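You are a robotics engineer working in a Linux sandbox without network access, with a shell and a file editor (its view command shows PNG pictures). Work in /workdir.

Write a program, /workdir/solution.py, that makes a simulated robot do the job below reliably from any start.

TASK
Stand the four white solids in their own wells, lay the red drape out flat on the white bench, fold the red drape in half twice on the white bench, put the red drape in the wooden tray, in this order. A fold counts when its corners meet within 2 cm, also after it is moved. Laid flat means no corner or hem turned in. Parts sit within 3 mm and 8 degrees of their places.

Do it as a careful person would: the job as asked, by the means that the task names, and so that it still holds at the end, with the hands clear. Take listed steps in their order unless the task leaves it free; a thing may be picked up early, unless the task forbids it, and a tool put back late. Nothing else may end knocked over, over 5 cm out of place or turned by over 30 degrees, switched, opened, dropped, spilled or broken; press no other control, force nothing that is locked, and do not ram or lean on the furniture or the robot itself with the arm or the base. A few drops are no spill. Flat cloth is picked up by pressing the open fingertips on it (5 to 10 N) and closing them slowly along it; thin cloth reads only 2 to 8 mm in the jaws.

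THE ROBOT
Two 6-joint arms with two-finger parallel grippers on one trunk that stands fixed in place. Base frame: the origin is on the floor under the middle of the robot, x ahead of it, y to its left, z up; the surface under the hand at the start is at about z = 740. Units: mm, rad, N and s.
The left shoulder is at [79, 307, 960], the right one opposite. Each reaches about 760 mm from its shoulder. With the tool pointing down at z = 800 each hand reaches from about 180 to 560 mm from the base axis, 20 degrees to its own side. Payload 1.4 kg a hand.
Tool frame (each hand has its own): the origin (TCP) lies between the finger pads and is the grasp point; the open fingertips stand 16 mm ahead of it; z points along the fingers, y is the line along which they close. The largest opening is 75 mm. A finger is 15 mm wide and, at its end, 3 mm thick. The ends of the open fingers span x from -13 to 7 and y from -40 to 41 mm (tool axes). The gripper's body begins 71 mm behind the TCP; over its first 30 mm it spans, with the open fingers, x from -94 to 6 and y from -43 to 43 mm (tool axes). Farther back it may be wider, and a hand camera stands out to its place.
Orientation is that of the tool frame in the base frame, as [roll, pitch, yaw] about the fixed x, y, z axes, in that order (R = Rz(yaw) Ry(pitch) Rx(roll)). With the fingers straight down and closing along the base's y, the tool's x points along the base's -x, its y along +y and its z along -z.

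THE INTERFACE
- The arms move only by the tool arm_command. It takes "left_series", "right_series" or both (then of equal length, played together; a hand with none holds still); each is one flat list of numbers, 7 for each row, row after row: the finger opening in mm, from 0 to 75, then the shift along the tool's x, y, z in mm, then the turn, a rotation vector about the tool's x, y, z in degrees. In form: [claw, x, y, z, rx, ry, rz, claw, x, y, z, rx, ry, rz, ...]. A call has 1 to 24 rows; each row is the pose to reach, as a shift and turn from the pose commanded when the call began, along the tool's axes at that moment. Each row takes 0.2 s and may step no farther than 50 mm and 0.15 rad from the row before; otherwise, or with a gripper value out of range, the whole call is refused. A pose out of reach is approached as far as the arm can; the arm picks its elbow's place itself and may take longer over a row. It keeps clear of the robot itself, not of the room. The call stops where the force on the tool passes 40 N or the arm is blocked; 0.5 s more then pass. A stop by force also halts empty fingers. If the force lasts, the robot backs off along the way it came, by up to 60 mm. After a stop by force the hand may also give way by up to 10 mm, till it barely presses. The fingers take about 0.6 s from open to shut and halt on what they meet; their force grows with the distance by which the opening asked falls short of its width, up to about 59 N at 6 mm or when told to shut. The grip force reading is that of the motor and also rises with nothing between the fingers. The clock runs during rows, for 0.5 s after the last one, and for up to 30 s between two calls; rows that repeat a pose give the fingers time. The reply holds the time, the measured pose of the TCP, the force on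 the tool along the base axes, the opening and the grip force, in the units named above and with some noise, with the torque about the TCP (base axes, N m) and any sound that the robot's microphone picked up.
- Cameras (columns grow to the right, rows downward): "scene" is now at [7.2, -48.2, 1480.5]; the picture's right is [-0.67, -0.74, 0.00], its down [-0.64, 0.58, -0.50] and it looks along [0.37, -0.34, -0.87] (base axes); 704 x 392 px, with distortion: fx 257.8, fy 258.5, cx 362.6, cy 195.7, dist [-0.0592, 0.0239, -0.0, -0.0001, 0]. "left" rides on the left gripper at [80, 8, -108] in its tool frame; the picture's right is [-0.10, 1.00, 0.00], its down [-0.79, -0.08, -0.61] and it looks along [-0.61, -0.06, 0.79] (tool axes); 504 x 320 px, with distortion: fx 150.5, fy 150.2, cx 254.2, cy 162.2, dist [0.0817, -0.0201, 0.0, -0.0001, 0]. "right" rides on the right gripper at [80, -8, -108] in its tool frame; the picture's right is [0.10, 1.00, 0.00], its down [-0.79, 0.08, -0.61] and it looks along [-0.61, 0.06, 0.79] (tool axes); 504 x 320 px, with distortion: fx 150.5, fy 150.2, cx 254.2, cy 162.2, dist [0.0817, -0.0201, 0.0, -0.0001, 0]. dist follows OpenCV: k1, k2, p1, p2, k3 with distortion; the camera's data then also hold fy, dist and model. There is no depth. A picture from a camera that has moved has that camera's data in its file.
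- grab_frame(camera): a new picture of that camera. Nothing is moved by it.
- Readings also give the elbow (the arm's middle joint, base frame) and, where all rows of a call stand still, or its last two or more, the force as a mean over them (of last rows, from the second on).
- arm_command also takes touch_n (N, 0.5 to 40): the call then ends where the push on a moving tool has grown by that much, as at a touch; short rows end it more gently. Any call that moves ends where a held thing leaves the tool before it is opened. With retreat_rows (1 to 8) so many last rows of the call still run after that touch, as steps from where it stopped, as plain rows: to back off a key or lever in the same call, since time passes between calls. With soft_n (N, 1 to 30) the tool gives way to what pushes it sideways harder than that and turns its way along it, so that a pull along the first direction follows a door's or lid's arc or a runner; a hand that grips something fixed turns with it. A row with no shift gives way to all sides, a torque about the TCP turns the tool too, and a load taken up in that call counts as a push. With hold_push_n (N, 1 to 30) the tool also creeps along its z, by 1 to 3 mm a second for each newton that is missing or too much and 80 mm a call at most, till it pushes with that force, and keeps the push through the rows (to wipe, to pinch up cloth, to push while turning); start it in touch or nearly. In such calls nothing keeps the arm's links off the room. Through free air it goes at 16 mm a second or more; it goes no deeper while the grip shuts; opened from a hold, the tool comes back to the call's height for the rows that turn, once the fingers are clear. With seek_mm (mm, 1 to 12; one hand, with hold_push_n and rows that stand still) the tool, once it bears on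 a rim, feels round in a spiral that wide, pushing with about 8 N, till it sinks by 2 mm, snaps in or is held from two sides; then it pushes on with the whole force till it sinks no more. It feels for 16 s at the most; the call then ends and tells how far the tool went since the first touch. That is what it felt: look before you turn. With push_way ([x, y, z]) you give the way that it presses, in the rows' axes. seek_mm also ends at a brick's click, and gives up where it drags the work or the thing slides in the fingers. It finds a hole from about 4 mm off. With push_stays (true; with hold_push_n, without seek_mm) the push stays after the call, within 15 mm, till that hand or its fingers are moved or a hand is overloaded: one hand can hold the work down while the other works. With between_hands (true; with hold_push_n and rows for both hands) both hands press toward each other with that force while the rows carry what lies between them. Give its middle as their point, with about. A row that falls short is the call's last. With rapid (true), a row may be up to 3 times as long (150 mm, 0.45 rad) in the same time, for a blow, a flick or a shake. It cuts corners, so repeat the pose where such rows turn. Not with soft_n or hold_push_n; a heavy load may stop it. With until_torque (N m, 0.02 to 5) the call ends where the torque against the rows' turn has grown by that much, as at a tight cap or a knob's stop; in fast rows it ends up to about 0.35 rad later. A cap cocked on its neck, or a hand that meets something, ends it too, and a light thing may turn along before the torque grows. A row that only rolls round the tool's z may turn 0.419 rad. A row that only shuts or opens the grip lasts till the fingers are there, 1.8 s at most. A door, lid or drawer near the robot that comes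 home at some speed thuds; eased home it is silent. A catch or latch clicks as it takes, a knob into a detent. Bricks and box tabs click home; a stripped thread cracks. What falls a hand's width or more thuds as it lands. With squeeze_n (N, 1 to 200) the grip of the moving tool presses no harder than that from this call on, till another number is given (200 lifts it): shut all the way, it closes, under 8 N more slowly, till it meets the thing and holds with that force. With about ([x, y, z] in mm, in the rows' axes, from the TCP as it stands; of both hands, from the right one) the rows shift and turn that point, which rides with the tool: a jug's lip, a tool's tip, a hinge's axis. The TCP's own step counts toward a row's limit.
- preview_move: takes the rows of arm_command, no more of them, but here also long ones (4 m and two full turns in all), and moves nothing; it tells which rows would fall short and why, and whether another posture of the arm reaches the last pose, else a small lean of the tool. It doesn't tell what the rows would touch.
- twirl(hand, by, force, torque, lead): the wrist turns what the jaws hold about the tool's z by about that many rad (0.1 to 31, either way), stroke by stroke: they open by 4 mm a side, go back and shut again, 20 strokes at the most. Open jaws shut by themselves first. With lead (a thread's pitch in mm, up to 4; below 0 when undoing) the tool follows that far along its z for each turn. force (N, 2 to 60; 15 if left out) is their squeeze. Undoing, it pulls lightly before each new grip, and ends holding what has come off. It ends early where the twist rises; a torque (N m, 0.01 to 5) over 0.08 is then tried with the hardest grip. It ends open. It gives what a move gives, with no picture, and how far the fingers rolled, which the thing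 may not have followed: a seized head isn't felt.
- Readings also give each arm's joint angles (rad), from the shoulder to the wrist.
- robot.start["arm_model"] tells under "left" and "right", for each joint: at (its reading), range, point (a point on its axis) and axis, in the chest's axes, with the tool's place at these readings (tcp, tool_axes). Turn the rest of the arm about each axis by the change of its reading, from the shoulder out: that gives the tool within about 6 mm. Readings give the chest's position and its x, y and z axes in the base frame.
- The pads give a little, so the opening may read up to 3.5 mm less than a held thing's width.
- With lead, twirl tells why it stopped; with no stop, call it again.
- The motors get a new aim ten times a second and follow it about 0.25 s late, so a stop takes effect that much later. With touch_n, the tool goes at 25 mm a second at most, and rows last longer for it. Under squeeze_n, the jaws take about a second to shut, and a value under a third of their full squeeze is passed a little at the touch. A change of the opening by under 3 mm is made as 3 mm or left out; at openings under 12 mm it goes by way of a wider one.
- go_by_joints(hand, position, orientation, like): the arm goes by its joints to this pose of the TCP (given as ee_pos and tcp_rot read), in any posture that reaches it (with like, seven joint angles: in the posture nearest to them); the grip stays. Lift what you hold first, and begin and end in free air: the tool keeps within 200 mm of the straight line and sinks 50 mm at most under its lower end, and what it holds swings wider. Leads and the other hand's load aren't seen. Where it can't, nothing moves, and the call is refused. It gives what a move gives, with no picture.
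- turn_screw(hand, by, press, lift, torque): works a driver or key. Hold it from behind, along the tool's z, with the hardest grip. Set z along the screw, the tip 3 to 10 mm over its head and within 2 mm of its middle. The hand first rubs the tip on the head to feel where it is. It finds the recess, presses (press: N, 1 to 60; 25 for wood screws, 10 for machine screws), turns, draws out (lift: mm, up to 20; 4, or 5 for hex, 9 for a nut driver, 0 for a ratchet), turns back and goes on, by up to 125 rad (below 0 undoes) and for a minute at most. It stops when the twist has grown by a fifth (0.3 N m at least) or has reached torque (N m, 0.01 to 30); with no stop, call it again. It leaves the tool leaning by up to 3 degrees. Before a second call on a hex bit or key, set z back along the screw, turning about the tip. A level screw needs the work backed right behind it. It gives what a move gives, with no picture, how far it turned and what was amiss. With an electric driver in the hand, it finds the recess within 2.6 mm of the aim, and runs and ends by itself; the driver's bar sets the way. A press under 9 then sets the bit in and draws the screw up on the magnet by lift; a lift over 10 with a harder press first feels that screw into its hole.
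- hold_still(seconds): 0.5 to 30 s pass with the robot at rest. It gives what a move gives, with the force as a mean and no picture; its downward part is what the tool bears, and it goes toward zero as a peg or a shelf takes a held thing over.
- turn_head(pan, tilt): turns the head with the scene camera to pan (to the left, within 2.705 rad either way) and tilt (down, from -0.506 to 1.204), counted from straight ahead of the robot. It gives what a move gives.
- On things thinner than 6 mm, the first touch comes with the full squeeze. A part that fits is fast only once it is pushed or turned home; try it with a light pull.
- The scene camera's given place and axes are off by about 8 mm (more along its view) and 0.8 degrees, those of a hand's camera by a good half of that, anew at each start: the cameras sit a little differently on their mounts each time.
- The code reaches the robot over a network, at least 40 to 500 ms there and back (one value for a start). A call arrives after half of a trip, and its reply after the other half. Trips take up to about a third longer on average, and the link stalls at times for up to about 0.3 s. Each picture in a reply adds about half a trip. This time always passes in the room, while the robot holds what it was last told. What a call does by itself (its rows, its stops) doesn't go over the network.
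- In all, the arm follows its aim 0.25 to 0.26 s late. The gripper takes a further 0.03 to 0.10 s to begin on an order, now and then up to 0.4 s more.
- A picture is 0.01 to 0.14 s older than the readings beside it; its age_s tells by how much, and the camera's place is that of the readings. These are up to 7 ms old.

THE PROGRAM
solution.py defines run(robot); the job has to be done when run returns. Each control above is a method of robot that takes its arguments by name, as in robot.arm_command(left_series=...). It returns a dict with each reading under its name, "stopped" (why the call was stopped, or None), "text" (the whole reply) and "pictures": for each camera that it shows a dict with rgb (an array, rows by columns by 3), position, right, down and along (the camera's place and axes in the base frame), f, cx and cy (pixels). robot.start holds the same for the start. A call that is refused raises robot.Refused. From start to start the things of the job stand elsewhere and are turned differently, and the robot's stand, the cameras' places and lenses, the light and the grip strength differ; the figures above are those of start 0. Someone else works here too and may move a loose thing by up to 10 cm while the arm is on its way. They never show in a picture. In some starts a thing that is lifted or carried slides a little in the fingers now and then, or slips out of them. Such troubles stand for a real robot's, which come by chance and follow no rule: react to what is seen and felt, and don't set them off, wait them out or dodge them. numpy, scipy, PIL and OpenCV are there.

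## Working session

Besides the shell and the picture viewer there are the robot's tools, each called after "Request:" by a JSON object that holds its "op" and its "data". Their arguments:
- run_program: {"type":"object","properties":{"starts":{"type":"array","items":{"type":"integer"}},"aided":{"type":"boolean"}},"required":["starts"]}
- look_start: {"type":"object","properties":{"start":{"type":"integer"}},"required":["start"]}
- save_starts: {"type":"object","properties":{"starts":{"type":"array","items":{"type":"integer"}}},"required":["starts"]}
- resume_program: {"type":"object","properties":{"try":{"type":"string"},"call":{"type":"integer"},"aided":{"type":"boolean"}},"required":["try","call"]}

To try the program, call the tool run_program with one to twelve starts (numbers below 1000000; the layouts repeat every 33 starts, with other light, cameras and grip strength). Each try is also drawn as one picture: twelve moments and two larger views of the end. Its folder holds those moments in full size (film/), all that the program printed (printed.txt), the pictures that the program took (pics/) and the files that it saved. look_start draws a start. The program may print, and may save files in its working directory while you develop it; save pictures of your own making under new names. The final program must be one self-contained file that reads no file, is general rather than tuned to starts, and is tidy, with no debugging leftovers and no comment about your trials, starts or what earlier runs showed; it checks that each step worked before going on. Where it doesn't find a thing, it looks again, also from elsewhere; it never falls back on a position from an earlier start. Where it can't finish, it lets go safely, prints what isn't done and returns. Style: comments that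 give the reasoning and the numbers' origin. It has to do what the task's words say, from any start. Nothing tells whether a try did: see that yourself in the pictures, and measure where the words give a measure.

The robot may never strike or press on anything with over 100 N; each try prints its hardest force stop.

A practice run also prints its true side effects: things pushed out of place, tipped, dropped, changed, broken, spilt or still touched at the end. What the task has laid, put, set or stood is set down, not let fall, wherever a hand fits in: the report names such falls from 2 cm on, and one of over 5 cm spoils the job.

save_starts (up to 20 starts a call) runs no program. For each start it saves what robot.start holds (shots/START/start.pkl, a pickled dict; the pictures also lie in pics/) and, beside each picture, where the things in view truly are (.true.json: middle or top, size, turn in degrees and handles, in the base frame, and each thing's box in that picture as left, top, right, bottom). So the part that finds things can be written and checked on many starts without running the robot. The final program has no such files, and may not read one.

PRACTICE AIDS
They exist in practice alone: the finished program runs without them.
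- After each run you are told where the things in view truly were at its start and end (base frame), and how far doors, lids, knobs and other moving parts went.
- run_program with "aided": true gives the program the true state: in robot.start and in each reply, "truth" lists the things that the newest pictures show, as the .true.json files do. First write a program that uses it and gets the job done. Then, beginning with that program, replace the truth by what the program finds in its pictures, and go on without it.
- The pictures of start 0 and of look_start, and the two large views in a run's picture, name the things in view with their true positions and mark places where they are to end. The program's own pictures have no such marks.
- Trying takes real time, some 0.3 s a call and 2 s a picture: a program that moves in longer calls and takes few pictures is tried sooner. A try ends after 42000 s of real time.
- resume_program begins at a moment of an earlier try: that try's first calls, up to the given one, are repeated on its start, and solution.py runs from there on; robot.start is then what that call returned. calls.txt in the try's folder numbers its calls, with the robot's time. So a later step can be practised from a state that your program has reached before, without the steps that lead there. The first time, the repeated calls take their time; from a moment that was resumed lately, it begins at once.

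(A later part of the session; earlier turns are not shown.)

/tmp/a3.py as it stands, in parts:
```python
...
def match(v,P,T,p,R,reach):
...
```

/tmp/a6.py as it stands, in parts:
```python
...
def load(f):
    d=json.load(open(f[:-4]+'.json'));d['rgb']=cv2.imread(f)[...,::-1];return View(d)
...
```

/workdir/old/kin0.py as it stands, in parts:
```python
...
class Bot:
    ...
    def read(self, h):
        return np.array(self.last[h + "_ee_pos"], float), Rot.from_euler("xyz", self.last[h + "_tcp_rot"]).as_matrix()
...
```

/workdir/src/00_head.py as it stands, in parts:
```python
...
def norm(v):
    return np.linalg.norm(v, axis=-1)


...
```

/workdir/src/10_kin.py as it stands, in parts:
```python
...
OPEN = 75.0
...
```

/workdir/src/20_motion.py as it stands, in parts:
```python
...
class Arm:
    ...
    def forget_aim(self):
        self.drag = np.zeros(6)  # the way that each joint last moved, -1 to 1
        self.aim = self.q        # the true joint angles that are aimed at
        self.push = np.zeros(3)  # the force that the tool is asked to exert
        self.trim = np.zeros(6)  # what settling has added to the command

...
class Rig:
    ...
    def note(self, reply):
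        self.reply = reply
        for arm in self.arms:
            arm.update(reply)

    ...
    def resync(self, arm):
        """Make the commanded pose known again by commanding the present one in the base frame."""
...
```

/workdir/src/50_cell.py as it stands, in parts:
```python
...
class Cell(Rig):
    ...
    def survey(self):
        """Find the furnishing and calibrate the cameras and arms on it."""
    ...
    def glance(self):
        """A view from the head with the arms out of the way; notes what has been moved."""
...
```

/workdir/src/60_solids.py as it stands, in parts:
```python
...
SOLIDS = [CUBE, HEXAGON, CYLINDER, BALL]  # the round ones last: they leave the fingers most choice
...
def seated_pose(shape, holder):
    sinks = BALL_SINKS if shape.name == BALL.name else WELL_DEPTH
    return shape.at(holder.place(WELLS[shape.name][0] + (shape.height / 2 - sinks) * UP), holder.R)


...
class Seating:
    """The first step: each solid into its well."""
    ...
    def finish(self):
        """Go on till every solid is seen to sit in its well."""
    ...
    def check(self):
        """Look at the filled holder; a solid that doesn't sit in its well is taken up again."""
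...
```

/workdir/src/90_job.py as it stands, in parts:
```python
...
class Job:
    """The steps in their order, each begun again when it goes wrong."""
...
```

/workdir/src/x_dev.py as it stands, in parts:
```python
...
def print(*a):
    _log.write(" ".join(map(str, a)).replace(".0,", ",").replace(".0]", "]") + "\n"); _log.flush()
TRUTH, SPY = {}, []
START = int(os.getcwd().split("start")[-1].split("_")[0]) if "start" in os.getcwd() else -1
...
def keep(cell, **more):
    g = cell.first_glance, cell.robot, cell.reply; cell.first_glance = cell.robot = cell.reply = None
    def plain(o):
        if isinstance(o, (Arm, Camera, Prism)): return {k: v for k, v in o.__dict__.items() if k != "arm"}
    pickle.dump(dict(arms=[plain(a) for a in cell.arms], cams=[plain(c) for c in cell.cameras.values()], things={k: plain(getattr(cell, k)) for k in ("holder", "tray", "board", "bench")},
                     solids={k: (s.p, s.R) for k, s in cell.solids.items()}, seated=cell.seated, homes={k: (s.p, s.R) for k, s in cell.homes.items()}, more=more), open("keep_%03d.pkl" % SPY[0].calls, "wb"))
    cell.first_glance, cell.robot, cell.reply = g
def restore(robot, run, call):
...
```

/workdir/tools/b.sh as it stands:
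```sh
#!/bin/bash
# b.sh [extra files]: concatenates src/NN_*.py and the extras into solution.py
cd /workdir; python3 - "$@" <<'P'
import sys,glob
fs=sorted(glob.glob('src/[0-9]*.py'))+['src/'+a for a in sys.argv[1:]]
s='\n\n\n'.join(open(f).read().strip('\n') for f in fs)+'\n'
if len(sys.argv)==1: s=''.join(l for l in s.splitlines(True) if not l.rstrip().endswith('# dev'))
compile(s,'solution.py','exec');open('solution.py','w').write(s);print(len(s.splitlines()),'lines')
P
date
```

```bash
cd /workdir; for s in 210 177; do echo "== $s"; grep -v "^   look\|^   held\|^   down\|refind" runs/169_start$s/log.txt | cut -c1-260; done
```

```text
== 210
locate [519.  96.] 0.73 [ 1.6  0.4 -1.3] tilt 0/0 0.46 [ 2.2 -0.9 -0.7] tilt 15/17 0.61 [ 1.3 -1.1 -1.8] tilt 0/0 0.51 [ 4.1 -1.8 -2.9] tilt 0/0
shift holder [-43.4 -72.8] 0 0.07 right [ 67. -38.   0.] 16.0 50 call 55
   width 0.0 off [ 7.4 -0.6 13.4] force [-3.3 -2.6  3.2] elbow 0.75 vs truth [ 3.  -2.6  1.7] tilt 0/0
shift holder [-45.9 -73.2] 0 0.07 right [ 67. -38.   0.] 16.0 50 call 71
   width 19.9 off [ 2.1  2.3 13.1] force [-12.1  -4.7   7.3] elbow 0.71 vs truth [-2.3 -1.7  0.5] tilt 0/0
  ! stopped in row 5 (right hand): the held thing left the tool; the commanded pose is now the measured one [0]
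   slid 0.0 off [-3.   1.  -4.4] force [ 7.8  2.8 -2.8]
   settled 0.0 off [-3.   1.  -4.4] force [ 7.8  2.8 -2.8]
shift holder [-48.9 -73.2] 1 0.07 right [ 67. -38.   0.] 16.0 50 call 85
   width 24.6 off [-1.5  4.4 -0. ] force [-1.9 -1.3  5.5] elbow 0.66 vs truth [-0.1 -3.2 -0.6] tilt 0/2
shift holder [-55.8 -76.4] 1 0.07 right [ 67. -38.   0.] 16.0 50 call 98
   width 19.9 off [-0.3  3.  10.1] force [-8.4 -2.5  5.9] elbow 0.58 vs truth [-3.4 -1.3  1.3] tilt 0/0
   slid 19.5 off [ 4.  14.5  9.3] force [ 3.6  4.6 -3.7]
   settled 19.5 off [ 4.3 10.3  9. ] force [-1.8  5.9  6.2]
cube insert ['0.52'] ('right', 50) call 115
six-sided prism set_down ['-3.17', '0.21'] ('left', 45) call 139
cylinder insert ['-0.16', '-0.16'] ('right', 55) call 139
ball set_down ['-0.02', '0.66'] ('left', 0) call 139
six-sided prism set_down ['-3.17', '0.21'] ('left', 45) call 160
cylinder insert ['-0.16', '-0.16'] ('right', 55) call 160
ball insert ['0.66'] ('right', 0) call 160
six-sided prism set_down ['-3.17', '0.25'] ('left', 45) call 187
cylinder insert ['-0.85', '-0.85'] ('right', 55) call 187
shift holder [-37.2 -14.7] 0 0.80 right [-38. -38.  20.] 44.0 50 call 187
   width 43.3 off [-0.7 -1.5 -3.3] force [-1.  -0.4  3.3] elbow 0.83 vs truth [4.2 0.8 1.1] tilt 0/0
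   slid 43.3 off [ 1.2 -1.1 -4.1] force [ 9.2  4.2 -4.2]
   settled 43.3 off [ 1.2 -1.1 -4.1] force [ 9.2  4.2 -4.2]
six-sided prism set_down ['-2.26', '0.77'] ('left', 45) call 199
six-sided prism insert ['0.77'] ('right', 50) call 220
Looking for the six-sided prism again: it is not where it was seen.
search six-sided prism [432.  39.   0.] 0.40
search six-sided prism [627.  39.   0.] 0.32
search six-sided prism [525. -84.   0.] 0.26
locate [432.  39.] 0.59 [ 2.2 -0.4 -1.6] tilt 0/0
six-sided prism insert ['0.77'] ('right', 50) call 242
cylinder insert ['0.87'] ('right', 55) call 270
check cube 0.86 [-0.6 -1.2  1. ] vs truth [ 2.5  1.9 -1.3] tilt 1/0
check six-sided prism 0.67 [-2.   0.5  0.3] vs truth [ 1.2  1.9 -2. ] tilt 1/0
check cylinder 0.74 [-1.6 -0.9  0.5] vs truth [ 1.3  0.4 -1.8] tilt 0/0
check ball 0.76 [ 0.7 -0.5  0.3] vs truth [ 3.   1.8 -2. ] tilt 0/60
The solids sit in their wells.
SEATED call 307 real 603
STATE seated holder [625.3 -73.8] {'centre': [621, -78, 752], 'tilt': 0} cub [580, -43, 770]/0 six [661, -112, 779]/0 cyl [656, -36, 783]/0 bal [586, -118, 781]/60 call 310 real 609
site [ 430. -280.] 5 6.25 10 [ 96. -24.] [-138.7   17.3]
shift holder [ 96. -24.] 0 0.35 right [-38. -38.  20.] 44.0 55 call 310
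   width 43.3 off [-0.7  0.9  0.4] force [-2.3 -1.5  4.2] elbow 1.30 vs truth [ 3.5 -0.3  1.5] tilt 0/0
   slid 43.3 off [-7.8 11.5 -1.4] force [-16.3  -3.9   3.7]
   settled 43.3 off [-1.6  3.6 -1.7] force [-15.5  -3.2   3.3]
STATE shifted holder [719.8 -91.6] {'centre': [715, -91, 752], 'tilt': 0} cub [674, -58, 770]/0 six [755, -125, 779]/0 cyl [749, -49, 783]/0 bal [680, -133, 781]/60 call 328 real 655
   from home holder [ 23.8 -85.7] 3
shift holder [-41.5  68. ] -3 0.09 right [-38. -38.  20.] 44.0 55 call 329
   width 43.3 off [-0.6  0.4 -2. ] force [-3.3  0.4  2.8] elbow 0.67 vs truth [ 5.8 -2.   1.3] tilt 0/0
   slid 43.3 off [  7.6 -20.7  -0.9] force [ -9.6 -10.9   1.8]
   settled 43.3 off [-1.1  0.3 -0.5] force [-11.3 -10.6   1.3]
check cube 0.64 [ 0.4  0.4 -1.4] vs truth [ 2.6  0.1 -0.5] tilt 1/0
check six-sided prism 0.65 [-0.5  0.7 -1.6] vs truth [ 2.  -0.4 -0.6] tilt 1/0
check cylinder 0.76 [ 0.1  0.3 -1.1] vs truth [ 2.3 -0.7 -0.2] tilt 1/0
check ball 0.63 [ 0.   1.  -0.8] vs truth [1.5 0.7 0. ] tilt 0/60
   from home holder [-17.3 -19.9] -1
Not done: lay the drape out flat; fold the drape twice; put the drape in the tray.
STATE end holder [678.7 -25.8] {'centre': [673, -28, 752], 'tilt': 0} cub [634, 10, 770]/0 six [711, -64, 779]/0 cyl [710, 12, 783]/0 bal [636, -66, 781]/60 call 355 real 697
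DONE 1 calls 355
real 697 cpu 83
== 177
locate [540. 120.] 0.65 [1.9 2.2 1.4] tilt 0/0 0.46 [1.3 2.9 1.7] tilt 14/17 0.59 [ 2.3  0.  -0. ] tilt 0/0 0.37 [ 8.8 -3.7 -5.1] tilt 0/0
locate [540. 120.] 0.64 [2.3 1.2 0.6] tilt 0/0 0.49 [4.7 0.  0.9] tilt 14/17 0.63 [ 2.6 -0.1  0.1] tilt 0/0 0.49 [ 6.2 -1.9 -2.3] tilt 0/0
shift holder [-54.4 -49. ] 0 0.03 right [ 67. -38.   0.] 16.0 50 call 66
  ! stopped in row 3 (right hand): the held thing left the tool; the commanded pose is now the measured one [0]
   width 0.0 off [ 5.3  0.  13.1] force [ 0.6 -1.   2.3] elbow 0.73 vs truth [ 1.6 -4.2  2.4] tilt 0/0
shift holder [-62.2 -47. ] -1 0.02 right [ 67. -38.   0.] 16.0 50 call 83
   width 20.0 off [ 2.4  2.1 13.3] force [-4.  -1.9  7.1] elbow 0.68 vs truth [ 0.5 -3.   0.7] tilt 0/0
  ! stopped in row 4 (right hand): the held thing left the tool; the commanded pose is now the measured one [0]
   slid 0.0 off [-1.2  1.6 -0.7] force [ 7.1  3.4 -4.7]
   settled 0.0 off [-1.2  1.6 -0.7] force [ 7.1  3.4 -4.7]
shift holder [-64.3 -49.3] 0 0.03 right [ 67. -38.   0.] 16.0 50 call 99
   width 19.8 off [0.6 3.2 9.9] force [-13.5  -4.9   6.5] elbow 0.55 vs truth [-0.9 -3.   1.4] tilt 0/0
   slid 19.6 off [6.9 9.2 8.6] force [ 8.6  4.9 -3.3]
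   settled 19.6 off [4.  6.7 8.3] force [-6.3 -0.8  4.4]
cube insert ['0.52'] ('right', 50) call 116
six-sided prism set_down ['-2.71', '0.44'] ('left', 45) call 141
six-sided prism insert ['0.44'] ('right', 55) call 163
cylinder insert ['-0.17', '-0.17'] ('left', 55) call 194
ball set_down ['-0.07', '0.66'] ('left', 0) call 194
cylinder insert ['-0.17', '-0.17'] ('left', 55) call 215
ball insert ['0.66'] ('right', 0) call 215
cylinder insert ['-0.29', '-0.29'] ('left', 55) call 240
shift holder [-31.9 -27.1] 0 0.66 right [-38. -38.  20.] 44.0 50 call 240
   width 43.2 off [1.5 0.6 0.5] force [-0.1  0.6  3.5] elbow 0.80 vs truth [ 4.1 -2.   1.1] tilt 0/0
   slid 43.2 off [3.7 9.4 1.9] force [ 9.2  7.2 -3.9]
   settled 43.2 off [-0.1  4.3  2.8] force [ 6.9  6.4 -3.6]
cylinder insert ['0.87'] ('right', 55) call 255
check cube 0.68 [-0.5 -0.4  0.5] vs truth [ 3.8  0.6 -2.3] tilt 2/0
check six-sided prism 0.66 [-0.9 -0.4  0.1] vs truth [ 2.3 -0.4 -2.6] tilt 1/0
check cylinder 0.64 [-0.8 -1.5  0.2] vs truth [ 3.4 -0.5 -2.5] tilt 1/0
check ball 0.85 [ 0.4 -0.1  0.7] vs truth [ 3.7  1.  -2.2] tilt 0/36
The solids sit in their wells.
SEATED call 292 real 545
STATE seated holder [619.6 -62.6] {'centre': [616, -66, 752], 'tilt': 0} cub [576, -30, 770]/0 six [656, -102, 779]/0 cyl [652, -27, 783]/0 bal [580, -106, 781]/36 call 295 real 550
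site [ 430. -280.] 0 5.86 6 [120. -72.] [ 138.7 -260. ]
shift holder [120. -72.] 0 0.18 right [-38. -38.  20.] 44.0 55 call 295
   width 43.2 off [-1.3 -1.7 -2.8] force [0.4 1.6 3.1] elbow 1.28 vs truth [2.5 0.2 1.6] tilt 0/0
   slid 43.2 off [-9.9 16.8 -3.3] force [-17.2  -2.9   3.6]
   settled 43.2 off [-0.1  2.  -3.4] force [-16.7  -4.1   2.1]
STATE shifted holder [ 739.7 -128.8] {'centre': [735, -127, 752], 'tilt': 0} cub [695, -92, 770]/0 six [775, -162, 779]/0 cyl [770, -87, 783]/0 bal [700, -168, 781]/36 call 314 real 592
   from home holder [  43.  -123.4] 2
shift holder [-60.7 105.7] -2 0.20 right [-38. -38.  20.] 44.0 55 call 315
   width 43.0 off [-1.2  1.8  1.6] force [-5.2 -1.3  4.1] elbow 0.61 vs truth [ 6.5 -3.7  1.8] tilt 0/0
   slid 43.0 off [  8.6 -24.3   4.2] force [-10.6 -10.5   1.9]
   settled 43.0 off [-1.5  0.7  3.6] force [-11.  -11.5   3. ]
check cube 0.79 [-2.2 -1.6  1.5] vs truth [ 2.8 -1.3 -0.5] tilt 0/0
check six-sided prism 0.65 [-2.1  0.3  0.8] vs truth [ 1.8  0.5 -1.3] tilt 1/0
check cylinder 0.79 [-2.5 -1.6  1. ] vs truth [ 1.5 -0.5 -1.1] tilt 1/0
check ball 0.77 [-1.   0.1  1.1] vs truth [ 1.8  1.4 -1. ] tilt 0/36
   from home holder [-19.8 -20.7] -2
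Not done: lay the drape out flat; fold the drape twice; put the drape in the tray.
STATE end holder [676.8 -26.1] {'centre': [673, -27, 752], 'tilt': 0} cub [634, 12, 770]/0 six [711, -64, 779]/0 cyl [711, 11, 783]/0 bal [636, -65, 781]/36 call 342 real 633
DONE 1 calls 342
real 633 cpu 82
```

```bash
cd /workdir; for s in 169 181 202 205 165 189; do echo "== $s"; grep -v "^   look\|^   held\|refind\|^check\|^STATE\|^locate\|settled\|^search\|^Not done\|^real\|^The solids" runs/169_start$s/log.txt | cut -c1-150; done
```

```text
== 169
  ! left hand out of reach, approached as far as the arm can: row 8 (row 8: the arm would meet the other arm; short by 34.0 mm and 0.14 rad) [75]
Looking from where the left arm stopped: left hand out of reach, approached as far as the arm can: row 8 (row 8: the arm would meet the other arm; sho
shift holder [-48.2 -13.7] 0 0.46 right [ 38. -67.   0.] 16.0 35 call 56
   width 21.4 off [ 3.4 -0.7  8.9] force [-4.9 -0.3  7.3] elbow 0.91 vs truth [ 0.4 -1.4  0.4] tilt 0/0
  ! stopped in row 4 (right hand): the held thing left the tool; the commanded pose is now the measured one [0]
   slid 0.0 off [ 4.2 -1.4  4.5] force [ 7.5  2.4 -2.8]
shift holder [-51.7 -12.5] -2 0.45 right [ 38. -67.   0.] 16.0 35 call 75
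   width 22.6 off [ 2.5 -1.   6.3] force [-4.3 -1.9  6.7] elbow 0.90 vs truth [ 1.6 -1.   1. ] tilt 0/0
  ! stopped in row 3 (right hand): the held thing left the tool; the commanded pose is now the measured one [0]
   slid 0.0 off [ 0.1 -1.8  3. ] force [ 8.1  0.6 -2.4]
shift holder [-51.  -15.4] -3 0.45 right [ 38. -67.   0.] 16.0 35 call 90
   width 22.3 off [ 1.2 -2.1  5.6] force [-5.5 -1.6  7. ] elbow 0.92 vs truth [ 0.7 -1.2  0.9] tilt 0/0
   slid 19.0 off [12.6  0.5 10.8] force [ 7.5  2.1 -1.8]
  ! stopped in row 2 (right hand): the held thing left the tool; the commanded pose is now the measured one [0]
cube insert ['0.52'] ('right', 50) call 109
  ! stopped in row 8 (right hand): the held thing left the tool; the commanded pose is now the measured one [0]
Looking for the cube again: it has slipped out.
cube set_down ['-0.17', '0.52'] ('left', 20) call 156
  ! stopped in row 7 (left hand): the held thing left the tool; the commanded pose is now the measured one [0]
Looking for the cube again: it has slipped out.
cube set_down ['-1.12', '0.52'] ('left', 25) call 187
  ! stopped in row 8 (left hand): the held thing left the tool; the commanded pose is now the measured one [0]
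Looking for the cube again: it has slipped out.
cube set_down ['-1.25', '0.52'] ('left', 25) call 217
cube insert ['0.52'] ('right', 50) call 235
   down [ 9.6  4.7 15.6] [7.  3.1 2.9]
   down [-3.2 -1.9 -0.3] [-11.8  -2.8   5. ]
six-sided prism set_down ['-0.13', '0.47'] ('left', 40) call 277
six-sided prism insert ['0.85'] ('right', 40) call 298
   down [ 2.2  1.  -0.1] [ 9.8 -0.1 -1.4]
cylinder insert ['0.62'] ('right', 55) call 329
   down [ 0.3 -1.  -0.8] [-11.9  -2.1   2.8]
ball set_down ['-0.99', '0.70'] ('left', 0) call 357
ball insert ['0.70'] ('right', 0) call 376
   down [-2.  -1.5 -5.1] [ 0.  -0.2  3.9]
SEATED call 408 real 686
site [ 490. -320.] 30 6.15 3 [60. 60.] [0. 0.]
shift holder [60. 60.] 0 0.43 right [38. 38. 20.] 44.0 55 call 411
   width 43.4 off [-1.5 -1.4 -5. ] force [0.5 1.  3. ] elbow 1.26 vs truth [4.4 0.3 0.9] tilt 0/0
   slid 43.4 off [ -2.8 -15.   -4.5] force [-13.7  -4.8   3.6]
   from home holder [29.5 53.5] 3
shift holder [-29.5 -53.5] -3 0.51 right [38. 38. 20.] 44.0 55 call 431
   width 43.4 off [-3.  -1.4 -5.1] force [-8.4 -1.3  4.6] elbow 0.78 vs truth [ 4.5 -0.7  1.2] tilt 0/0
   slid 43.4 off [ 0.7 13.7 -5.7] force [11.3  3.5 -3.2]
   from home holder [-2.1  6.5] 1
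DONE 1 calls 460
== 181
  ! left hand out of reach, approached as far as the arm can: row 10 (row 10: the arm would meet the other arm; short by 11.0 mm and 0.017 rad) [74.9]
Looking from where the left arm stopped: left hand out of reach, approached as far as the arm can: row 10 (row 10: the arm would meet the other arm; s
  ! left hand out of reach, approached as far as the arm can: row 2 (row 2: the arm would meet the other arm; short by 3.0 mm and 0.017 rad) [74.9]
Looking from where the left arm stopped: left hand out of reach, approached as far as the arm can: row 2 (row 2: the arm would meet the other arm; sho
  ! left hand out of reach, approached as far as the arm can: row 1 (row 1: the arm would meet the other arm; short by 13.0 mm and 0.07 rad) [74.9]
Looking from where the left arm stopped: left hand out of reach, approached as far as the arm can: row 1 (row 1: the arm would meet the other arm; sho
shift holder [-41.2 -20. ] 0 0.73 right [38. 67.  0.] 16.0 35 call 69
   width 13.9 off [-1.7  0.5 -2.3] force [-2.3 -1.3  4.6] elbow 0.88 vs truth [ 4.  -3.9  0.9] tilt 0/0
   slid 13.9 off [-0.3 -0.6 -5.3] force [ 8.7  3.  -2.6]
cube insert ['0.25', '0.22'] ('left', 55) call 85
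six-sided prism insert ['0.88'] ('left', 50) call 85
   down [0.2 1.3 0.5] [-5.6  7.6  3.7]
cube insert ['0.33'] ('left', 55) call 111
   down [ 6.4 -1.5 12.8] [-11.3   6.3   7.1]
   down [ 6.2 -1.6 14.4] [-9.4  4.7  6.7]
   down [ 5.9 -1.8 14.3] [-11.1   5.4   7.1]
   down [ 4.4 -1.3 13. ] [-13.5   7.8   7.2]
   down [ 5.4 -1.3 13.4] [-11.3   5.8   6.5]
Putting the cube back: it does not go into its well.
cube insert ['0.45'] ('left', 55) call 188
   down [-1.6  0.3 -0.5] [-10.4   7.1   4.7]
cylinder insert ['0.91'] ('right', 45) call 218
Looking for the cylinder again: it is not where it was seen.
cylinder insert ['0.91'] ('right', 45) call 240
   down [-1.   0.1  0.1] [-6.5 -3.3  2.9]
ball insert ['0.66'] ('left', 0) call 269
   down [ 1.7 -0.2 -0.5] [1.1 0.9 3.1]
SEATED call 304 real 527
site [ 430. -260.] 0 5.20 1 [72. 84.] [-52.   0.]
shift holder [72. 84.] 0 0.85 left [38. 38. 20.] 44.0 50 call 307
   width 43.4 off [ 1.  -0.6 -1.7] force [ 1.5 -2.9  2.2] elbow 0.86 vs truth [ 4.  -0.1  2.1] tilt 0/0
   slid 43.2 off [ -8.1 -16.9  -3.2] force [-12.8   4.8   1.8]
   from home holder [29.5 76.5] -2
shift holder [-29.5 -76.5] 2 0.52 right [38. 38. 20.] 44.0 55 call 329
   width 43.2 off [-1.7  0.1 -3.9] force [-0.2  0.   3.3] elbow 0.86 vs truth [ 5.8 -0.5  2.1] tilt 0/0
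   slid 43.2 off [-4.7  8.7 -4.4] force [ 9.3  5.4 -4.1]
   from home holder [-8.9  1.7] 5
DONE 1 calls 356
== 202
shift holder [-47.3 -13.5] 0 0.46 right [ 38. -67.   0.] 16.0 35 call 47
   width 20.2 off [ 2.1 -0.  10.6] force [-2.3 -0.6  8.4] elbow 0.89 vs truth [ 2.5 -1.8  1.2] tilt 0/0
  ! stopped in row 5 (right hand): the held thing left the tool; the commanded pose is now the measured one [0]
   slid 0.0 off [1.6 0.3 1.3] force [ 7.9  2.3 -3. ]
shift holder [-52.2 -11.2] -2 0.46 right [ 38. -67.   0.] 16.0 35 call 66
   width 19.7 off [-0.  -0.2  9. ] force [-5.  -0.7  7.3] elbow 0.90 vs truth [-0.5 -1.7  1.7] tilt 0/0
  ! stopped in row 8 (right hand): the held thing left the tool; the commanded pose is now the measured one [0]
   slid 0.0 off [ 0.3 -0.4  3. ] force [ 6.4  2.  -1.7]
shift holder [-40.   -8.8] -7 0.62 right [ 38. -67.   0.] 16.0 30 call 81
   width 22.7 off [-0.3 -2.4 -2.6] force [-3.7 -2.1  4.1] elbow 0.85 vs truth [ 0.2 -2.   1.6] tilt 0/0
   slid 22.7 off [ 1.9 -3.1 -3.8] force [ 9.6  2.2 -2.5]
cube insert ['0.52'] ('right', 40) call 95
   down [-2.8 -0.9 -0.6] [-12.8  -3.3   3.6]
six-sided prism set_down ['-0.09', '0.64'] ('left', 35) call 121
six-sided prism insert ['0.86'] ('right', 35) call 142
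Looking for the six-sided prism again: it is not where it was seen.
six-sided prism insert ['0.86'] ('right', 35) call 163
   down [ 0.  -0.2 -1. ] [-10.6   0.5   1.8]
cylinder insert ['0.78'] ('right', 55) call 190
   down [ 1.3  0.4 -0.4] [0.4 0.2 4. ]
ball set_down ['-0.13', '0.80'] ('left', 0) call 215
ball insert ['0.80'] ('right', 0) call 235
   down [-0.8 -0.8 -3.4] [-1.6 -0.9  2.9]
SEATED call 266 real 430
site [ 490. -330.] 30 6.85 2 [84. 48.] [0. 0.]
shift holder [84. 48.] 0 0.41 right [38. 38. 20.] 44.0 55 call 269
   width 43.4 off [-0.8  0.4 -2.5] force [1.2 0.4 3.1] elbow 1.38 vs truth [ 5.1 -0.1  0.8] tilt 0/0
   slid 43.4 off [-1.6 -7.5 -1.3] force [-14.9  -4.    2.8]
   from home holder [32.4 29.9] 5
shift holder [-32.4 -29.9] -5 0.32 right [38. 38. 20.] 44.0 55 call 288
   width 43.4 off [-1.6 -1.3  3.2] force [-2.8  0.5  2.6] elbow 0.71 vs truth [ 4.5 -0.5  1.7] tilt 0/0
   slid 43.4 off [-0.3  5.2  2.5] force [10.3  2.8 -4.1]
   from home holder [6.1 7.6] -3
DONE 1 calls 314
== 205
  ! left hand out of reach, approached as far as the arm can: row 14 (row 14: the arm would meet the robot's body; short by 5.0 mm and 0.017 rad) [74.
The commanded pose is taken from the reading: it found no way there; nothing moved
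Looking from where the left arm stopped: left hand out of reach, approached as far as the arm can: row 14 (row 14: the arm would meet the robot's body
cube insert ['0.54'] ('right', 55) call 62
   down [ 1.2  0.8 -0.5] [2.9 0.7 2. ]
six-sided prism insert ['0.89'] ('right', 50) call 90
   down [ 0.3  0.3 -0.6] [-10.9  -4.    3.5]
cylinder insert ['0.95'] ('right', 30) call 116
   down [ 1.8  0.1 -2. ] [-9.7 -1.6  1.4]
ball set_down ['0.24', '0.61'] ('left', 0) call 139
ball insert ['0.61'] ('right', 0) call 161
   down [-3.1 -0.2  2.2] [-2.5 -0.5  5.8]
SEATED call 195 real 369
site [ 420. -280.] 0 7.03 10 [ 72. 108.] [-52. -52.]
shift holder [ 72. 108.] 0 0.05 right [-38. -38.  20.] 44.0 55 call 198
   width 43.3 off [-1.1 -0.1  0. ] force [-1.5 -0.5  3.8] elbow 1.37 vs truth [ 3.4 -2.6  1.6] tilt 0/0
   slid 43.3 off [  4.  -12.5   0.1] force [-14.2  -6.8   2.8]
   from home holder [ 75.4 113. ] 0
shift holder [ -75.4 -113. ] 0 -0.15 right [-38. -38.  20.] 44.0 55 call 218
   width 43.3 off [ 2.7 -1.6  9.4] force [-4.9 -1.   2.9] elbow 0.56 vs truth [1.9 2.3 3.3] tilt 0/0
   slid 43.3 off [3.4 7.2 9. ] force [ 9.3  3.9 -4.9]
   from home holder [3.1 4.9] 0
DONE 1 calls 247
== 165
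shift holder [-44.  -15.8] 0 0.78 right [-38. -67.   0.] 16.0 35 call 47
   width 13.8 off [ 0.1 -1.4 -2.6] force [-2.8 -0.5  4.1] elbow 0.89 vs truth [0.2 0.2 1.1] tilt 0/0
   slid 13.8 off [-0.1 -3.2 -5. ] force [ 8.2  2.6 -3.1]
cube insert ['0.56'] ('right', 30) call 64
   down [-4.1 -1.7 -1.2] [-7.7 -4.1  2.9]
six-sided prism set_down ['-0.26', '0.43'] ('left', 30) call 88
six-sided prism insert ['0.43'] ('right', 50) call 112
   down [ 0.9 -1.  -0.3] [-6.4 -2.   2.2]
cylinder insert ['0.93'] ('right', 40) call 144
   down [ 2.3 -0.4 -1.4] [ 6.2  1.5 -1.8]
ball set_down ['-0.18', '0.66'] ('left', 0) call 171
ball insert ['0.66'] ('right', 0) call 192
   down [-1.9 -0.3 -0.1] [0.1 0.5 4.1]
SEATED call 226 real 379
site [ 420. -230.] 0 6.68 1 [132.   0.] [-34.7 -34.7]
shift holder [132.   0.] 0 0.08 right [-38. -38.  20.] 44.0 55 call 229
   width 43.2 off [-1.8 -0.  -0.3] force [-0.6  0.9  4.1] elbow 1.52 vs truth [ 3.9 -0.2  0.9] tilt 0/0
   slid 43.2 off [-8.2  6.2  1.4] force [-16.2  -4.7   3.7]
   from home holder [ 79.2 -13.6] 0
shift holder [-79.2  13.6] 0 0.18 right [-38. -38.  20.] 44.0 55 call 249
   width 43.2 off [-0.3  1.5 -0.9] force [-2.7 -0.6  3.9] elbow 0.64 vs truth [ 3.6 -2.6  2.3] tilt 0/0
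   slid 43.2 off [ 5.9 -6.7 -1.5] force [ 9.6  2.7 -4.2]
   from home holder [ 1.8 -8.4] -4
DONE 1 calls 274
== 189
shift holder [-33.8 -22.3] 0 0.68 right [-38. -67.   0.] 16.0 35 call 61
   width 0.0 off [ 0.   0.3 -4.1] force [-0.7 -0.2  2.4] elbow 0.84 vs truth [-24.4  82.    0.7] tilt 0/0
shift holder [-61.1  63.9] -7 0.58 right [-38. -67.   0.] 16.0 35 call 74
   width 13.8 off [-0.6 -0.2 -2.4] force [ 0.5 -0.3  3.4] elbow 0.83 vs truth [2.5 0.2 0.9] tilt 0/0
   slid 13.8 off [-2.3 -4.  -5.2] force [ 9.2  2.  -5. ]
cube insert ['0.52'] ('right', 55) call 90
   down [ 1.3  0.4 -0.9] [ 7.8  1.5 -3. ]
six-sided prism set_down ['-0.74', '0.47'] ('left', 40) call 118
six-sided prism insert ['0.47'] ('right', 50) call 139
   down [ 1.  -2.9 -0.5] [-9.7 -2.2  2.4]
cylinder insert ['0.89'] ('right', 50) call 167
   down [ 1.7 -3.1 -1.2] [ 6.6  1.3 -3.6]
ball insert ['0.65'] ('right', 0) call 195
   down [-3.2  0.6  3.1] [-3.1  0.5  7.1]
SEATED call 224 real 366
site [ 420. -350.] 0 9.63 15 [60. 84.] [-121.3  -17.3]
shift holder [60. 84.] 0 0.34 right [-38. -38.  20.] 44.0 55 call 226
   width 43.4 off [-1.   0.2 -0.7] force [ 2.6 -0.7  2.8] elbow 1.31 vs truth [ 6.4 -0.9  1.7] tilt 0/0
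   slid 43.4 off [  0.8 -13.7   0.4] force [-14.2  -5.7   3.1]
   from home holder [27.  56.2] -2
shift holder [-27.  -56.2] 2 0.50 right [-38. -38.  20.] 44.0 55 call 244
   width 43.6 off [-0.9  0.3  0. ] force [ 0.7 -0.1  3.4] elbow 0.82 vs truth [ 4.5 -1.   2.8] tilt 0/0
   slid 43.6 off [0.1 9.6 2.4] force [ 9.5  3.9 -4.5]
   from home holder [-2.3 12.5] 5
DONE 1 calls 270
```

```bash
cd /workdir; cat runs/*/log.txt | grep "^check " | python3 -c "
import sys,re,numpy as np
d={}
for l in sys.stdin:
    m=re.match(r'check (\D+) ([-\d.]+) \[(.*?)\]',l)
    if m: d.setdefault(m[1],[]).append((float(m[2]),np.linalg.norm(np.array(m[3].split(),float)),l.strip()))
for k,v in d.items():
    s=np.array([x[0] for x in v]); n=np.array([x[1] for x in v]); print(k,len(v),np.percentile(s,[0,2,5,25,50,100]),np.percentile(n,[50,90,98,100]).round(1))
    for x in sorted(v)[:6]: print('   ',x[2])
"; awk 'NR>150 && NR<340 {printf "%s:%s ", $1, substr($4,1,2)}' runs/168_start207/calls.txt; cat tools/cells.py; grep -n "def tool_turn" -A8 src/*.py; grep -n "def hand_balls" -A22 src/*.py
```

```text
cube 70 [0.16   0.1938 0.2145 0.55   0.68   1.    ] [1.7 3.1 3.7 4. ]
    check cube 0.16 [-0.5 -0.7  0.5] vs truth [4.  4.7 2.2] tilt 0/0
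    check cube 0.19 [-1.1 -0.5  1.2] vs truth [5.2 6.1 1.1] tilt 2/0
    check cube 0.20 [-1.6 -1.6  0.4] vs truth [ 0.6  0.6 -0.6] tilt 1/0
    check cube 0.21 [-1.4 -1.2  3. ] vs truth [5.9 3.3 1.9] tilt 3/0
    check cube 0.22 [-0.1 -0.4  2.2] vs truth [ 8.6  3.5 -1.1] tilt 1/0
    check cube 0.33 [-2.3 -2.   1. ] vs truth [-1.5  3.1  1.9] tilt 2/0
six-sided prism 70 [0.18   0.3138 0.3845 0.6425 0.685  0.92  ] [1.5 2.6 3.5 3.7]
    check six-sided prism 0.18 [-0.9 -1.1  0.7] vs truth [ 8.7  4.  -2.6] tilt 1/0
    check six-sided prism 0.31 [0.1 0.2 0. ] vs truth [ 2.4  1.2 -0.9] tilt 3/0
    check six-sided prism 0.32 [-0.5 -0.8 -0.7] vs truth [4.4 5.5 1.1] tilt 0/0
    check six-sided prism 0.38 [-1.7 -1.9  1.1] vs truth [5.5 4.6 0. ] tilt 0/0
    check six-sided prism 0.39 [-0.2 -1.2  0.2] vs truth [6.  6.  0.1] tilt 2/0
    check six-sided prism 0.51 [-2.2 -0.8  0.8] vs truth [ 0.3 -3.4 -0.7] tilt 1/0
cylinder 70 [-0.06    0.1718  0.278   0.605   0.7     0.91  ] [1.7 2.7 4.  4.6]
    check cylinder -0.06 [-0.7 -0.9 -0.4] vs truth [-13.5  13.2  -5.4] tilt 1/131
    check cylinder 0.13 [-0.6 -0.4  1.4] vs truth [ 8.   4.6 -1.8] tilt 1/0
    check cylinder 0.24 [-1.2 -1.4  2.2] vs truth [5.1 4.1 1.1] tilt 2/0
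    check cylinder 0.26 [-0.7 -1.   0.2] vs truth [ 0.7  1.1 -0.8] tilt 0/0
    check cylinder 0.30 [-1.4 -0.8 -0.5] vs truth [3.8 5.3 1.3] tilt 1/0
    check cylinder 0.34 [-1.7 -1.1  0.6] vs truth [4.7 5.2 0.5] tilt 1/0
ball 70 [-0.05   0.018  0.116  0.36   0.525  0.87 ] [1.5 2.5 3.8 3.9]
    check ball -0.05 [ 0.4 -0.8  1.2] vs truth [ 7.7  4.7 -0. ] tilt 0/39
    check ball -0.02 [ 0.4 -1.8  0.2] vs truth [ 2.   2.3 -0.4] tilt 0/20
    check ball 0.08 [ 0.  -2.1  1. ] vs truth [0.6 3.  0.2] tilt 0/19
    check ball 0.08 [-1.2 -2.7  1.2] vs truth [ 5.   3.4 -0.7] tilt 0/43
    check ball 0.16 [-0.7 -1.8  1.5] vs truth [-0.3  1.9  1.7] tilt 0/15
    check ball 0.18 [-0.6 -2.4  0.5] vs truth [0.6 1.8 1.4] tilt 0/15
151:gr 152:ar 153:ar 154:ar 155:ar 156:ar 157:ar 158:gr 159:ar 160:gr 161:ar 162:ar 163:ar 164:ar 165:ar 166:ar 167:ar 168:ar 169:ar 170:ar 171:gr 172:ar 173:ar 174:ar 175:ar 176:gr 177:ar 178:gr 179:ar 180:gr 181:ar 182:gr 183:ar 184:gr 185:ar 186:gr 187:ar 188:gr 189:ar 190:gr 191:ar 192:gr 193:ar 194:gr 195:ar 196:gr 197:ar 198:gr 199:ar 200:gr 201:ar 202:gr 203:ar 204:gr 205:ar 206:gr 207:ar 208:gr 209:ar 210:gr 211:ar 212:gr 213:ar 214:gr 215:ar 216:gr 217:ar 218:gr 219:ar 220:ar 221:ar 222:ar 223:gr 224:ar 225:ar 226:ar 227:ar 228:ar 229:ar 230:ar 231:gr 232:ar 233:gr 234:ar 235:ar 236:ar 237:ar 238:ar 239:ar 240:ar 241:ar 242:ar 243:ar 244:ar 245:gr 246:ar 247:ar 248:ar 249:gr 250:ar 251:ar 252:ar 253:ar 254:ar 255:ar 256:gr 257:ar 258:gr 259:ar 260:ar 261:ar 262:ar 263:ar 264:ar 265:ar 266:gr 267:ar 268:gr 269:ar 270:gr 271:ar 272:gr 273:ar 274:ar 275:gr 276:ar 277:gr 278:ar 279:ar 280:ar 281:ar 282:ar 283:ar 284:ar 285:ar 286:ar 287:ar 288:ar 289:gr 290:ar 291:gr 292:ar 293:ar 294:ar 295:gr 296:gr 297:ar 298:ar 299:ar 300:ar 301:ar 302:ar 303:ar 304:ar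 305:ar 306:ar 307:ar 308:ar 309:ar 310:ar 311:ar 312:ar 313:ar 314:ar 315:gr 316:ar 317:ar 318:ar 319:ar 320:ar 321:ar 322:gr 323:ar 324:ar 325:ar 326:gr 327:gr 328:ar 329:ar 330:ar 331:ar 332:ar 333:ar 334:ar 335:ar 336:ar 337:ar 338:ar 339:ar """cell_of(layout): a Cell with the true furnishing and the solids seated; draw(cells): plan pictures"""
exec(open('/workdir/tools/lib.py').read())
KNOWN=pickle.load(open('/workdir/tools/known.pkl','rb'))
KNOWN[4]['parts board']=dict(centre=[559,122,747],yaw=45)
for s,y in ((8,240),(13,140),(14,140),(15,140),(28,240)): KNOWN[s]['white bench']=dict(top=[496,y,740],yaw=90)
class R0: pass
class _S: calls=0
SPY=[_S]
def cell_of(s):
    r=R0(); r.start=pickle.load(open(f'/workdir/shots/{s}/start.pkl','rb')); c=Cell(r); T=KNOWN[s]
    f=lambda sh,n: sh.at(at_height(T[n]['centre'],sh.p[2]),rz(np.radians(T[n]['yaw'])))
    c.holder,c.tray,c.board=f(HOLDER,'wooden holder'),f(TRAY,'wooden tray'),f(BOARD,'parts board')
    b=T['white bench']; c.bench=BENCH.at(b['top'],rz(np.radians(b['yaw']-90)))
    for sh in SOLIDS: c.solids[sh.name]=seated_pose(sh,c.holder); c.seated.add(sh.name)
    return c
def plan_picture(c,extra=(),lines=(),k=0.3):
    im=np.full((int(1150*k),int(1700*k),3),255,np.uint8)
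    px=lambda P: np.int32(np.c_[(850-np.reshape(P,(-1,3))[:,1])*k,(1000-np.reshape(P,(-1,3))[:,0])*k])
    box=lambda t,col,w=1: cv2.polylines(im,[px(t.place(t.corners[:t.sides]))],True,col,w,cv2.LINE_AA)
    cv2.fillPoly(im,[px([[-80,-410,0],[150,-410,0],[150,410,0],[-80,410,0]])],(220,220,220))
    for t,col in ((c.bench,(0,0,0)),(c.holder,(0,140,220)),(c.tray,(0,140,220)),(c.board,(220,100,0))): box(t,col)
    for t,col in extra: box(t,col)
    for P in lines: cv2.polylines(im,[px(P)],False,(200,0,200),1,cv2.LINE_AA)
    return im
src/10_kin.py:66:def tool_turn(yaw, lean=0.0):
src/10_kin.py-67-    """Fingers down and closing across the heading yaw, their tips leaning toward it."""
src/10_kin.py-68-    return rz(yaw) @ ry(np.pi - lean)
src/10_kin.py-69-
src/10_kin.py-70-
src/10_kin.py-71-def hand_balls(claw):
src/10_kin.py-72-    """Balls (x, y, z, radius in the tool frame) that cover the fingers, their roots, body and camera."""
src/10_kin.py-73-    # Cuts through a finger: z, the x of its sloping edge, half its thickness.
src/10_kin.py-74-    cuts = [(15, -8, 1), (2, -17, 2), (-12, -26, 3), (-26, -36, 5), (-40, -45, 8), (-58, -58, 11)]
src/10_kin.py:71:def hand_balls(claw):
src/10_kin.py-72-    """Balls (x, y, z, radius in the tool frame) that cover the fingers, their roots, body and camera."""
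src/10_kin.py-73-    # Cuts through a finger: z, the x of its sloping edge, half its thickness.
src/10_kin.py-74-    cuts = [(15, -8, 1), (2, -17, 2), (-12, -26, 3), (-26, -36, 5), (-40, -45, 8), (-58, -58, 11)]
src/10_kin.py-75-    balls = [(x, s * (claw / 2 + r), z, r) for z, edge, r in cuts
src/10_kin.py-76-             for x in np.linspace(edge + r, 6 - r / 2, 3) for s in (-1, 1)]
src/10_kin.py-77-    balls += [(-79, s * (claw / 2 + 4.5), -64, 22) for s in (-1, 1)]
src/10_kin.py-78-    balls += [(x, y, -94, 26) for x in (-74, -20) for y in (-22, 22)]
src/10_kin.py-79-    return np.array(balls + [(42, 0, -130, 22), (88, 0, -118, 26), (-44, 0, -150, 38)], float)
src/10_kin.py-80-
src/10_kin.py-81-
src/10_kin.py-82-OPEN = 75.0
src/10_kin.py-83-OPEN_HAND = hand_balls(OPEN)
src/10_kin.py-84-BEHIND_FINGERS = OPEN_HAND[:, 2] < -60
src/10_kin.py-85-# The same for upper arm, forearm, wrist and hand, sized by where preview_move lets the arms meet.
src/10_kin.py-86-LINK_BALLS = [np.array([(0, 0, 60, 50), (0, 0, 130, 45), (0, 0, 200, 55), (0, 0, 264, 65)]),
src/10_kin.py-87-              np.array([(-55, 0, 60, 50), (-60, 0, 120, 40), (-60, 0, 180, 42), (-60, 0, 245, 50)]),
src/10_kin.py-88-              np.array([(-60, 0, 30, 40), (-70, 0, 80, 40), (0, 0, 75, 42)]), OPEN_HAND]
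src/10_kin.py-89-LINK_RADII = np.vstack(LINK_BALLS)[:, 3]
src/10_kin.py-90-
src/10_kin.py-91-
src/10_kin.py-92-def segment_distance(points, a, b):
src/10_kin.py-93-    parts = np.clip((points - a) @ (b - a) / ((b - a) @ (b - a)), 0, 1)
```

```bash
cd /workdir; cat > src/x_check.py <<'EOF'
def again(job): pass


def main(robot):
    job = Job(robot); cell = job.cell
    cell.survey()
    print(*["%s %s/%d" % (n, t["centre"], t["tilt"]) for n, t in TRUTH.items() if "tilt" in t], sep="\n")
    for _ in range(5):
        for s in SOLIDS: cell.solids[s.name] = seated_pose(s, cell.holder); cell.seated.add(s.name)
        job.seating.check()
    keep(cell)
    job.seating.finish()
EOF
tools/b.sh x_dev.py x_check.py
```

```text
3462 lines
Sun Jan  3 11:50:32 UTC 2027
```

Request:
{"op": "resume_program", "data": {"try": "168_start207", "call": 272, "aided": true}}

```text
start 207: the program ran to its end; ended at 476 s after 0 calls; force stops 0; side effects: none; picture: runs/170_start207/film.png
truly, at the start (base frame, mm): wooden holder middle [477.0, 417.0, 752.0], turned -177.0 degrees; white cube middle [301.0, 442.0, 770.0], turned -180.0 degrees; white cylinder middle [270.0, 332.0, 764.0], turned 174.0 degrees; white six-sided prism middle [282.0, 503.0, 779.0], turned -89.0 degrees; white ball middle [202.0, 502.0, 774.0], turned -89.0 degrees; red drape middle [388.0, 149.0, 761.0], its own corners [[428.0, 183.0, 741.0], [303.0, 241.0, 741.0], [376.0, 89.0, 741.0], [492.0, 74.0, 741.0]], 22% lying open; white bench top [496.0, 140.0, 740.0], turned 90.0 degrees; drape tray top [376.0, -105.0, 745.0], turned -85.0 degrees; parts board middle [242.0, 460.0, 747.0], turned -89.0 degrees; wooden tray middle [376.0, -105.0, 754.0], turned -85.0 degrees
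truly, at the end (base frame, mm): wooden holder middle [475.0, 417.0, 752.0], turned -176.0 degrees; white cube middle [509.0, 461.0, 776.0], turned 94.0 degrees; white cylinder middle [516.0, 382.0, 783.0], turned -89.0 degrees; white six-sided prism middle [439.0, 377.0, 779.0], turned -114.0 degrees; white ball middle [434.0, 453.0, 781.0], turned -165.0 degrees; red drape middle [388.0, 149.0, 761.0], its own corners [[428.0, 183.0, 741.0], [303.0, 241.0, 741.0], [376.0, 89.0, 741.0], [492.0, 74.0, 741.0]], 22% lying open; white bench top [496.0, 140.0, 740.0], turned 90.0 degrees; drape tray top [376.0, -105.0, 745.0], turned -85.0 degrees; parts board middle [242.0, 460.0, 747.0], turned -89.0 degrees
```

```bash
cd /workdir; cat runs/170_start207/log.txt | tail -12; grep -n "class Camera" -A32 src/30_view.py; ls shots | tr '\n' ' '
```

```text
  File "solution.py", line 3250, in __init__
    self.cell = Cell(robot)
                ~~~~^^^^^^^
  File "solution.py", line 1230, in __init__
    self.cameras = {arm: Camera(arm.hand, robot.start, arm) for arm in self.arms}
                         ~~~~~~^^^^^^^^^^^^^^^^^^^^^^^^^^^^
  File "solution.py", line 561, in __init__
    p, R = given_place(start["pictures"][name])
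                       ~~~~~~~~~~~~~~~~~^^^^^^
KeyError: 'right'

real 325 cpu 1
31:class Camera:
32-    """A camera, and how far it sits off the place that is given for it."""
33-
34-    def __init__(self, name, start, arm=None):
35-        self.name, self.arm = name, arm
36-        self.error = np.zeros(6)  # shift and turn in its own axes
37-        if arm:
38-            p, R = given_place(start["pictures"][name])
39-            self.mount = np.array([80.0, -8.0 * SIDE[name], -108.0]), arm.read[1].T @ R
40-            # Its pictures' places differ from the arm's readings by a constant.
41-            self.bias = p - arm.read[0] - arm.read[1] @ self.mount[0]
42-
43-    def set_error(self, error):
44-        self.error = error
45-
46-    def corrected(self, p, R):
47-        return p + R @ self.error[:3], R @ turn_matrix(self.error[3:])
48-
49-
50-class View:
51-    """A picture, balanced so that the bench is white, and where it was taken."""
52-
53-    def __init__(self, camera, picture):
54-        self.camera, self.given = camera, given_place(picture)
55-        self.focal = np.float32([picture["f"], picture.get("fy", picture["f"])])
56-        self.centre = np.float32([picture["cx"], picture["cy"]])
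57-        self.k1, self.k2 = map(float, picture.get("dist", (0, 0))[:2])
58-        arm = camera.arm
59-        if arm:
60-            R = self.given[1] @ camera.mount[1].T
61-            p = self.given[0] - camera.bias - R @ camera.mount[0]
62-            self.q = inverse(arm.hand, p, R) - GEAR_PLAY * arm.drag
63-            self.width = arm.width
0 1 10 11 12 13 14 15 16 17 18 19 2 20 21 22 23 24 25 26 27 28 29 3 30 31 32 4 5 6 7 8 9 
```

Request:
{"op": "save_starts", "data": {"starts": [207]}}

```text
shots/207: start.pkl, pics/000_scene.true.json, pics/000_right.true.json, pics/000_left.true.json
```

```bash
cd /workdir; python3 - <<'EOF'
s=open('src/x_check.py').read()
s=s.replace('''    job = Job(robot)''','''    r = robot.hold_still(seconds=0.5)
    pics = {c: robot.grab_frame(camera=c)["pictures"][c] for c in ("scene", "left", "right")}
    robot.start = dict(pickle.load(open("/workdir/shots/%d/start.pkl" % START, "rb")), **dict(r, pictures=pics))
    job = Job(robot)''').replace('''    cell.survey()''','''    for a in cell.arms: cell.resync(a)
    cell.survey()''')
open('src/x_check.py','w').write(s)
EOF
tools/b.sh x_dev.py x_check.py
```

```text
3466 lines
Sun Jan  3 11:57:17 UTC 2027
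```

Request:
{"op": "resume_program", "data": {"try": "168_start207", "call": 272, "aided": true}}

```text
start 207: the program ran to its end; ended at 571 s after 51 calls; force stops 0; side effects: none; picture: runs/172_start207/film.png
truly, at the start (base frame, mm): wooden holder middle [477.0, 417.0, 752.0], turned -177.0 degrees; white cube middle [301.0, 442.0, 770.0], turned -180.0 degrees; white cylinder middle [270.0, 332.0, 764.0], turned 174.0 degrees; white six-sided prism middle [282.0, 503.0, 779.0], turned -89.0 degrees; white ball middle [202.0, 502.0, 774.0], turned -89.0 degrees; red drape middle [388.0, 149.0, 761.0], its own corners [[428.0, 183.0, 741.0], [303.0, 241.0, 741.0], [376.0, 89.0, 741.0], [492.0, 74.0, 741.0]], 22% lying open; white bench top [496.0, 140.0, 740.0], turned 90.0 degrees; drape tray top [376.0, -105.0, 745.0], turned -85.0 degrees; parts board middle [242.0, 460.0, 747.0], turned -89.0 degrees; wooden tray middle [376.0, -105.0, 754.0], turned -85.0 degrees
truly, at the end (base frame, mm): wooden holder middle [475.0, 417.0, 752.0], turned -176.0 degrees; white cube middle [509.0, 461.0, 776.0], turned 94.0 degrees; white cylinder middle [516.0, 382.0, 783.0], turned -89.0 degrees; white six-sided prism middle [439.0, 377.0, 779.0], turned -114.0 degrees; white ball middle [434.0, 453.0, 781.0], turned -165.0 degrees; red drape middle [388.0, 149.0, 761.0], its own corners [[428.0, 183.0, 741.0], [303.0, 241.0, 741.0], [376.0, 89.0, 741.0], [492.0, 74.0, 741.0]], 22% lying open; white bench top [496.0, 140.0, 740.0], turned 90.0 degrees; drape tray top [376.0, -105.0, 745.0], turned -85.0 degrees; parts board middle [242.0, 460.0, 747.0], turned -89.0 degrees
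```

```bash
cd /workdir; cat runs/172_start207/log.txt | tail -42; ls runs/172_start207 | head -30
```

```text
   refind holder 0.40 vs truth [-165.2 -463.7    2.2] tilt 0/0
   refind tray 0.87 vs truth [ 3.  -0.5  2.3] tilt 0/0
Traceback (most recent call last):
  File "solution.py", line 3367, in run
    try: main(Spy(robot))
         ~~~~^^^^^^^^^^^^
  File "solution.py", line 3461, in main
    print(*["%s %s/%d" % (n, t["centre"], t["tilt"]) for n, t in TRUTH.items() if "tilt" in t], sep="\n")
    ~~~~~^^^^^^^^^^^^^^^^^^^^^^^^^^^^^^^^^^^^^^^^^^^^^^^^^^^^^^^^^^^^^^^^^^^^^^^^^^^^^^^^^^^^^^^^^^^^^^^^
TypeError: print() got an unexpected keyword argument 'sep'

real 72 cpu 10
calls.txt
film
film.png
log.txt
pics
printed.txt
solution.py
texts.txt
```

```bash
cd /workdir; ls runs/169_start207/keep*; K=$(ls runs/169_start207/keep* | head -1 | grep -o 'keep_[0-9]*' | cut -d_ -f2); cat > src/x_check.py <<EOF
def again(job): pass


def main(robot):
    cell, _ = restore(robot, "169_start207", $((10#$K)))
    cell.note(robot.hold_still(seconds=0.5))
    for a in cell.arms: cell.resync(a); a.forget_aim(); a.claw = OPEN
    seating = Seating(cell)
    cell.first_glance = cell.glance()
    print(*["%s %s/%d" % (n, t["centre"], t["tilt"]) for n, t in TRUTH.items() if "tilt" in t])
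    for _ in range(6):
        for s in SOLIDS: cell.solids[s.name] = seated_pose(s, cell.holder); cell.seated.add(s.name)
        seating.check()
    keep(cell)
    seating.finish()
EOF
tools/b.sh x_dev.py x_check.py
```

```text
runs/169_start207/keep_212.pkl
3465 lines
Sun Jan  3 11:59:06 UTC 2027
```

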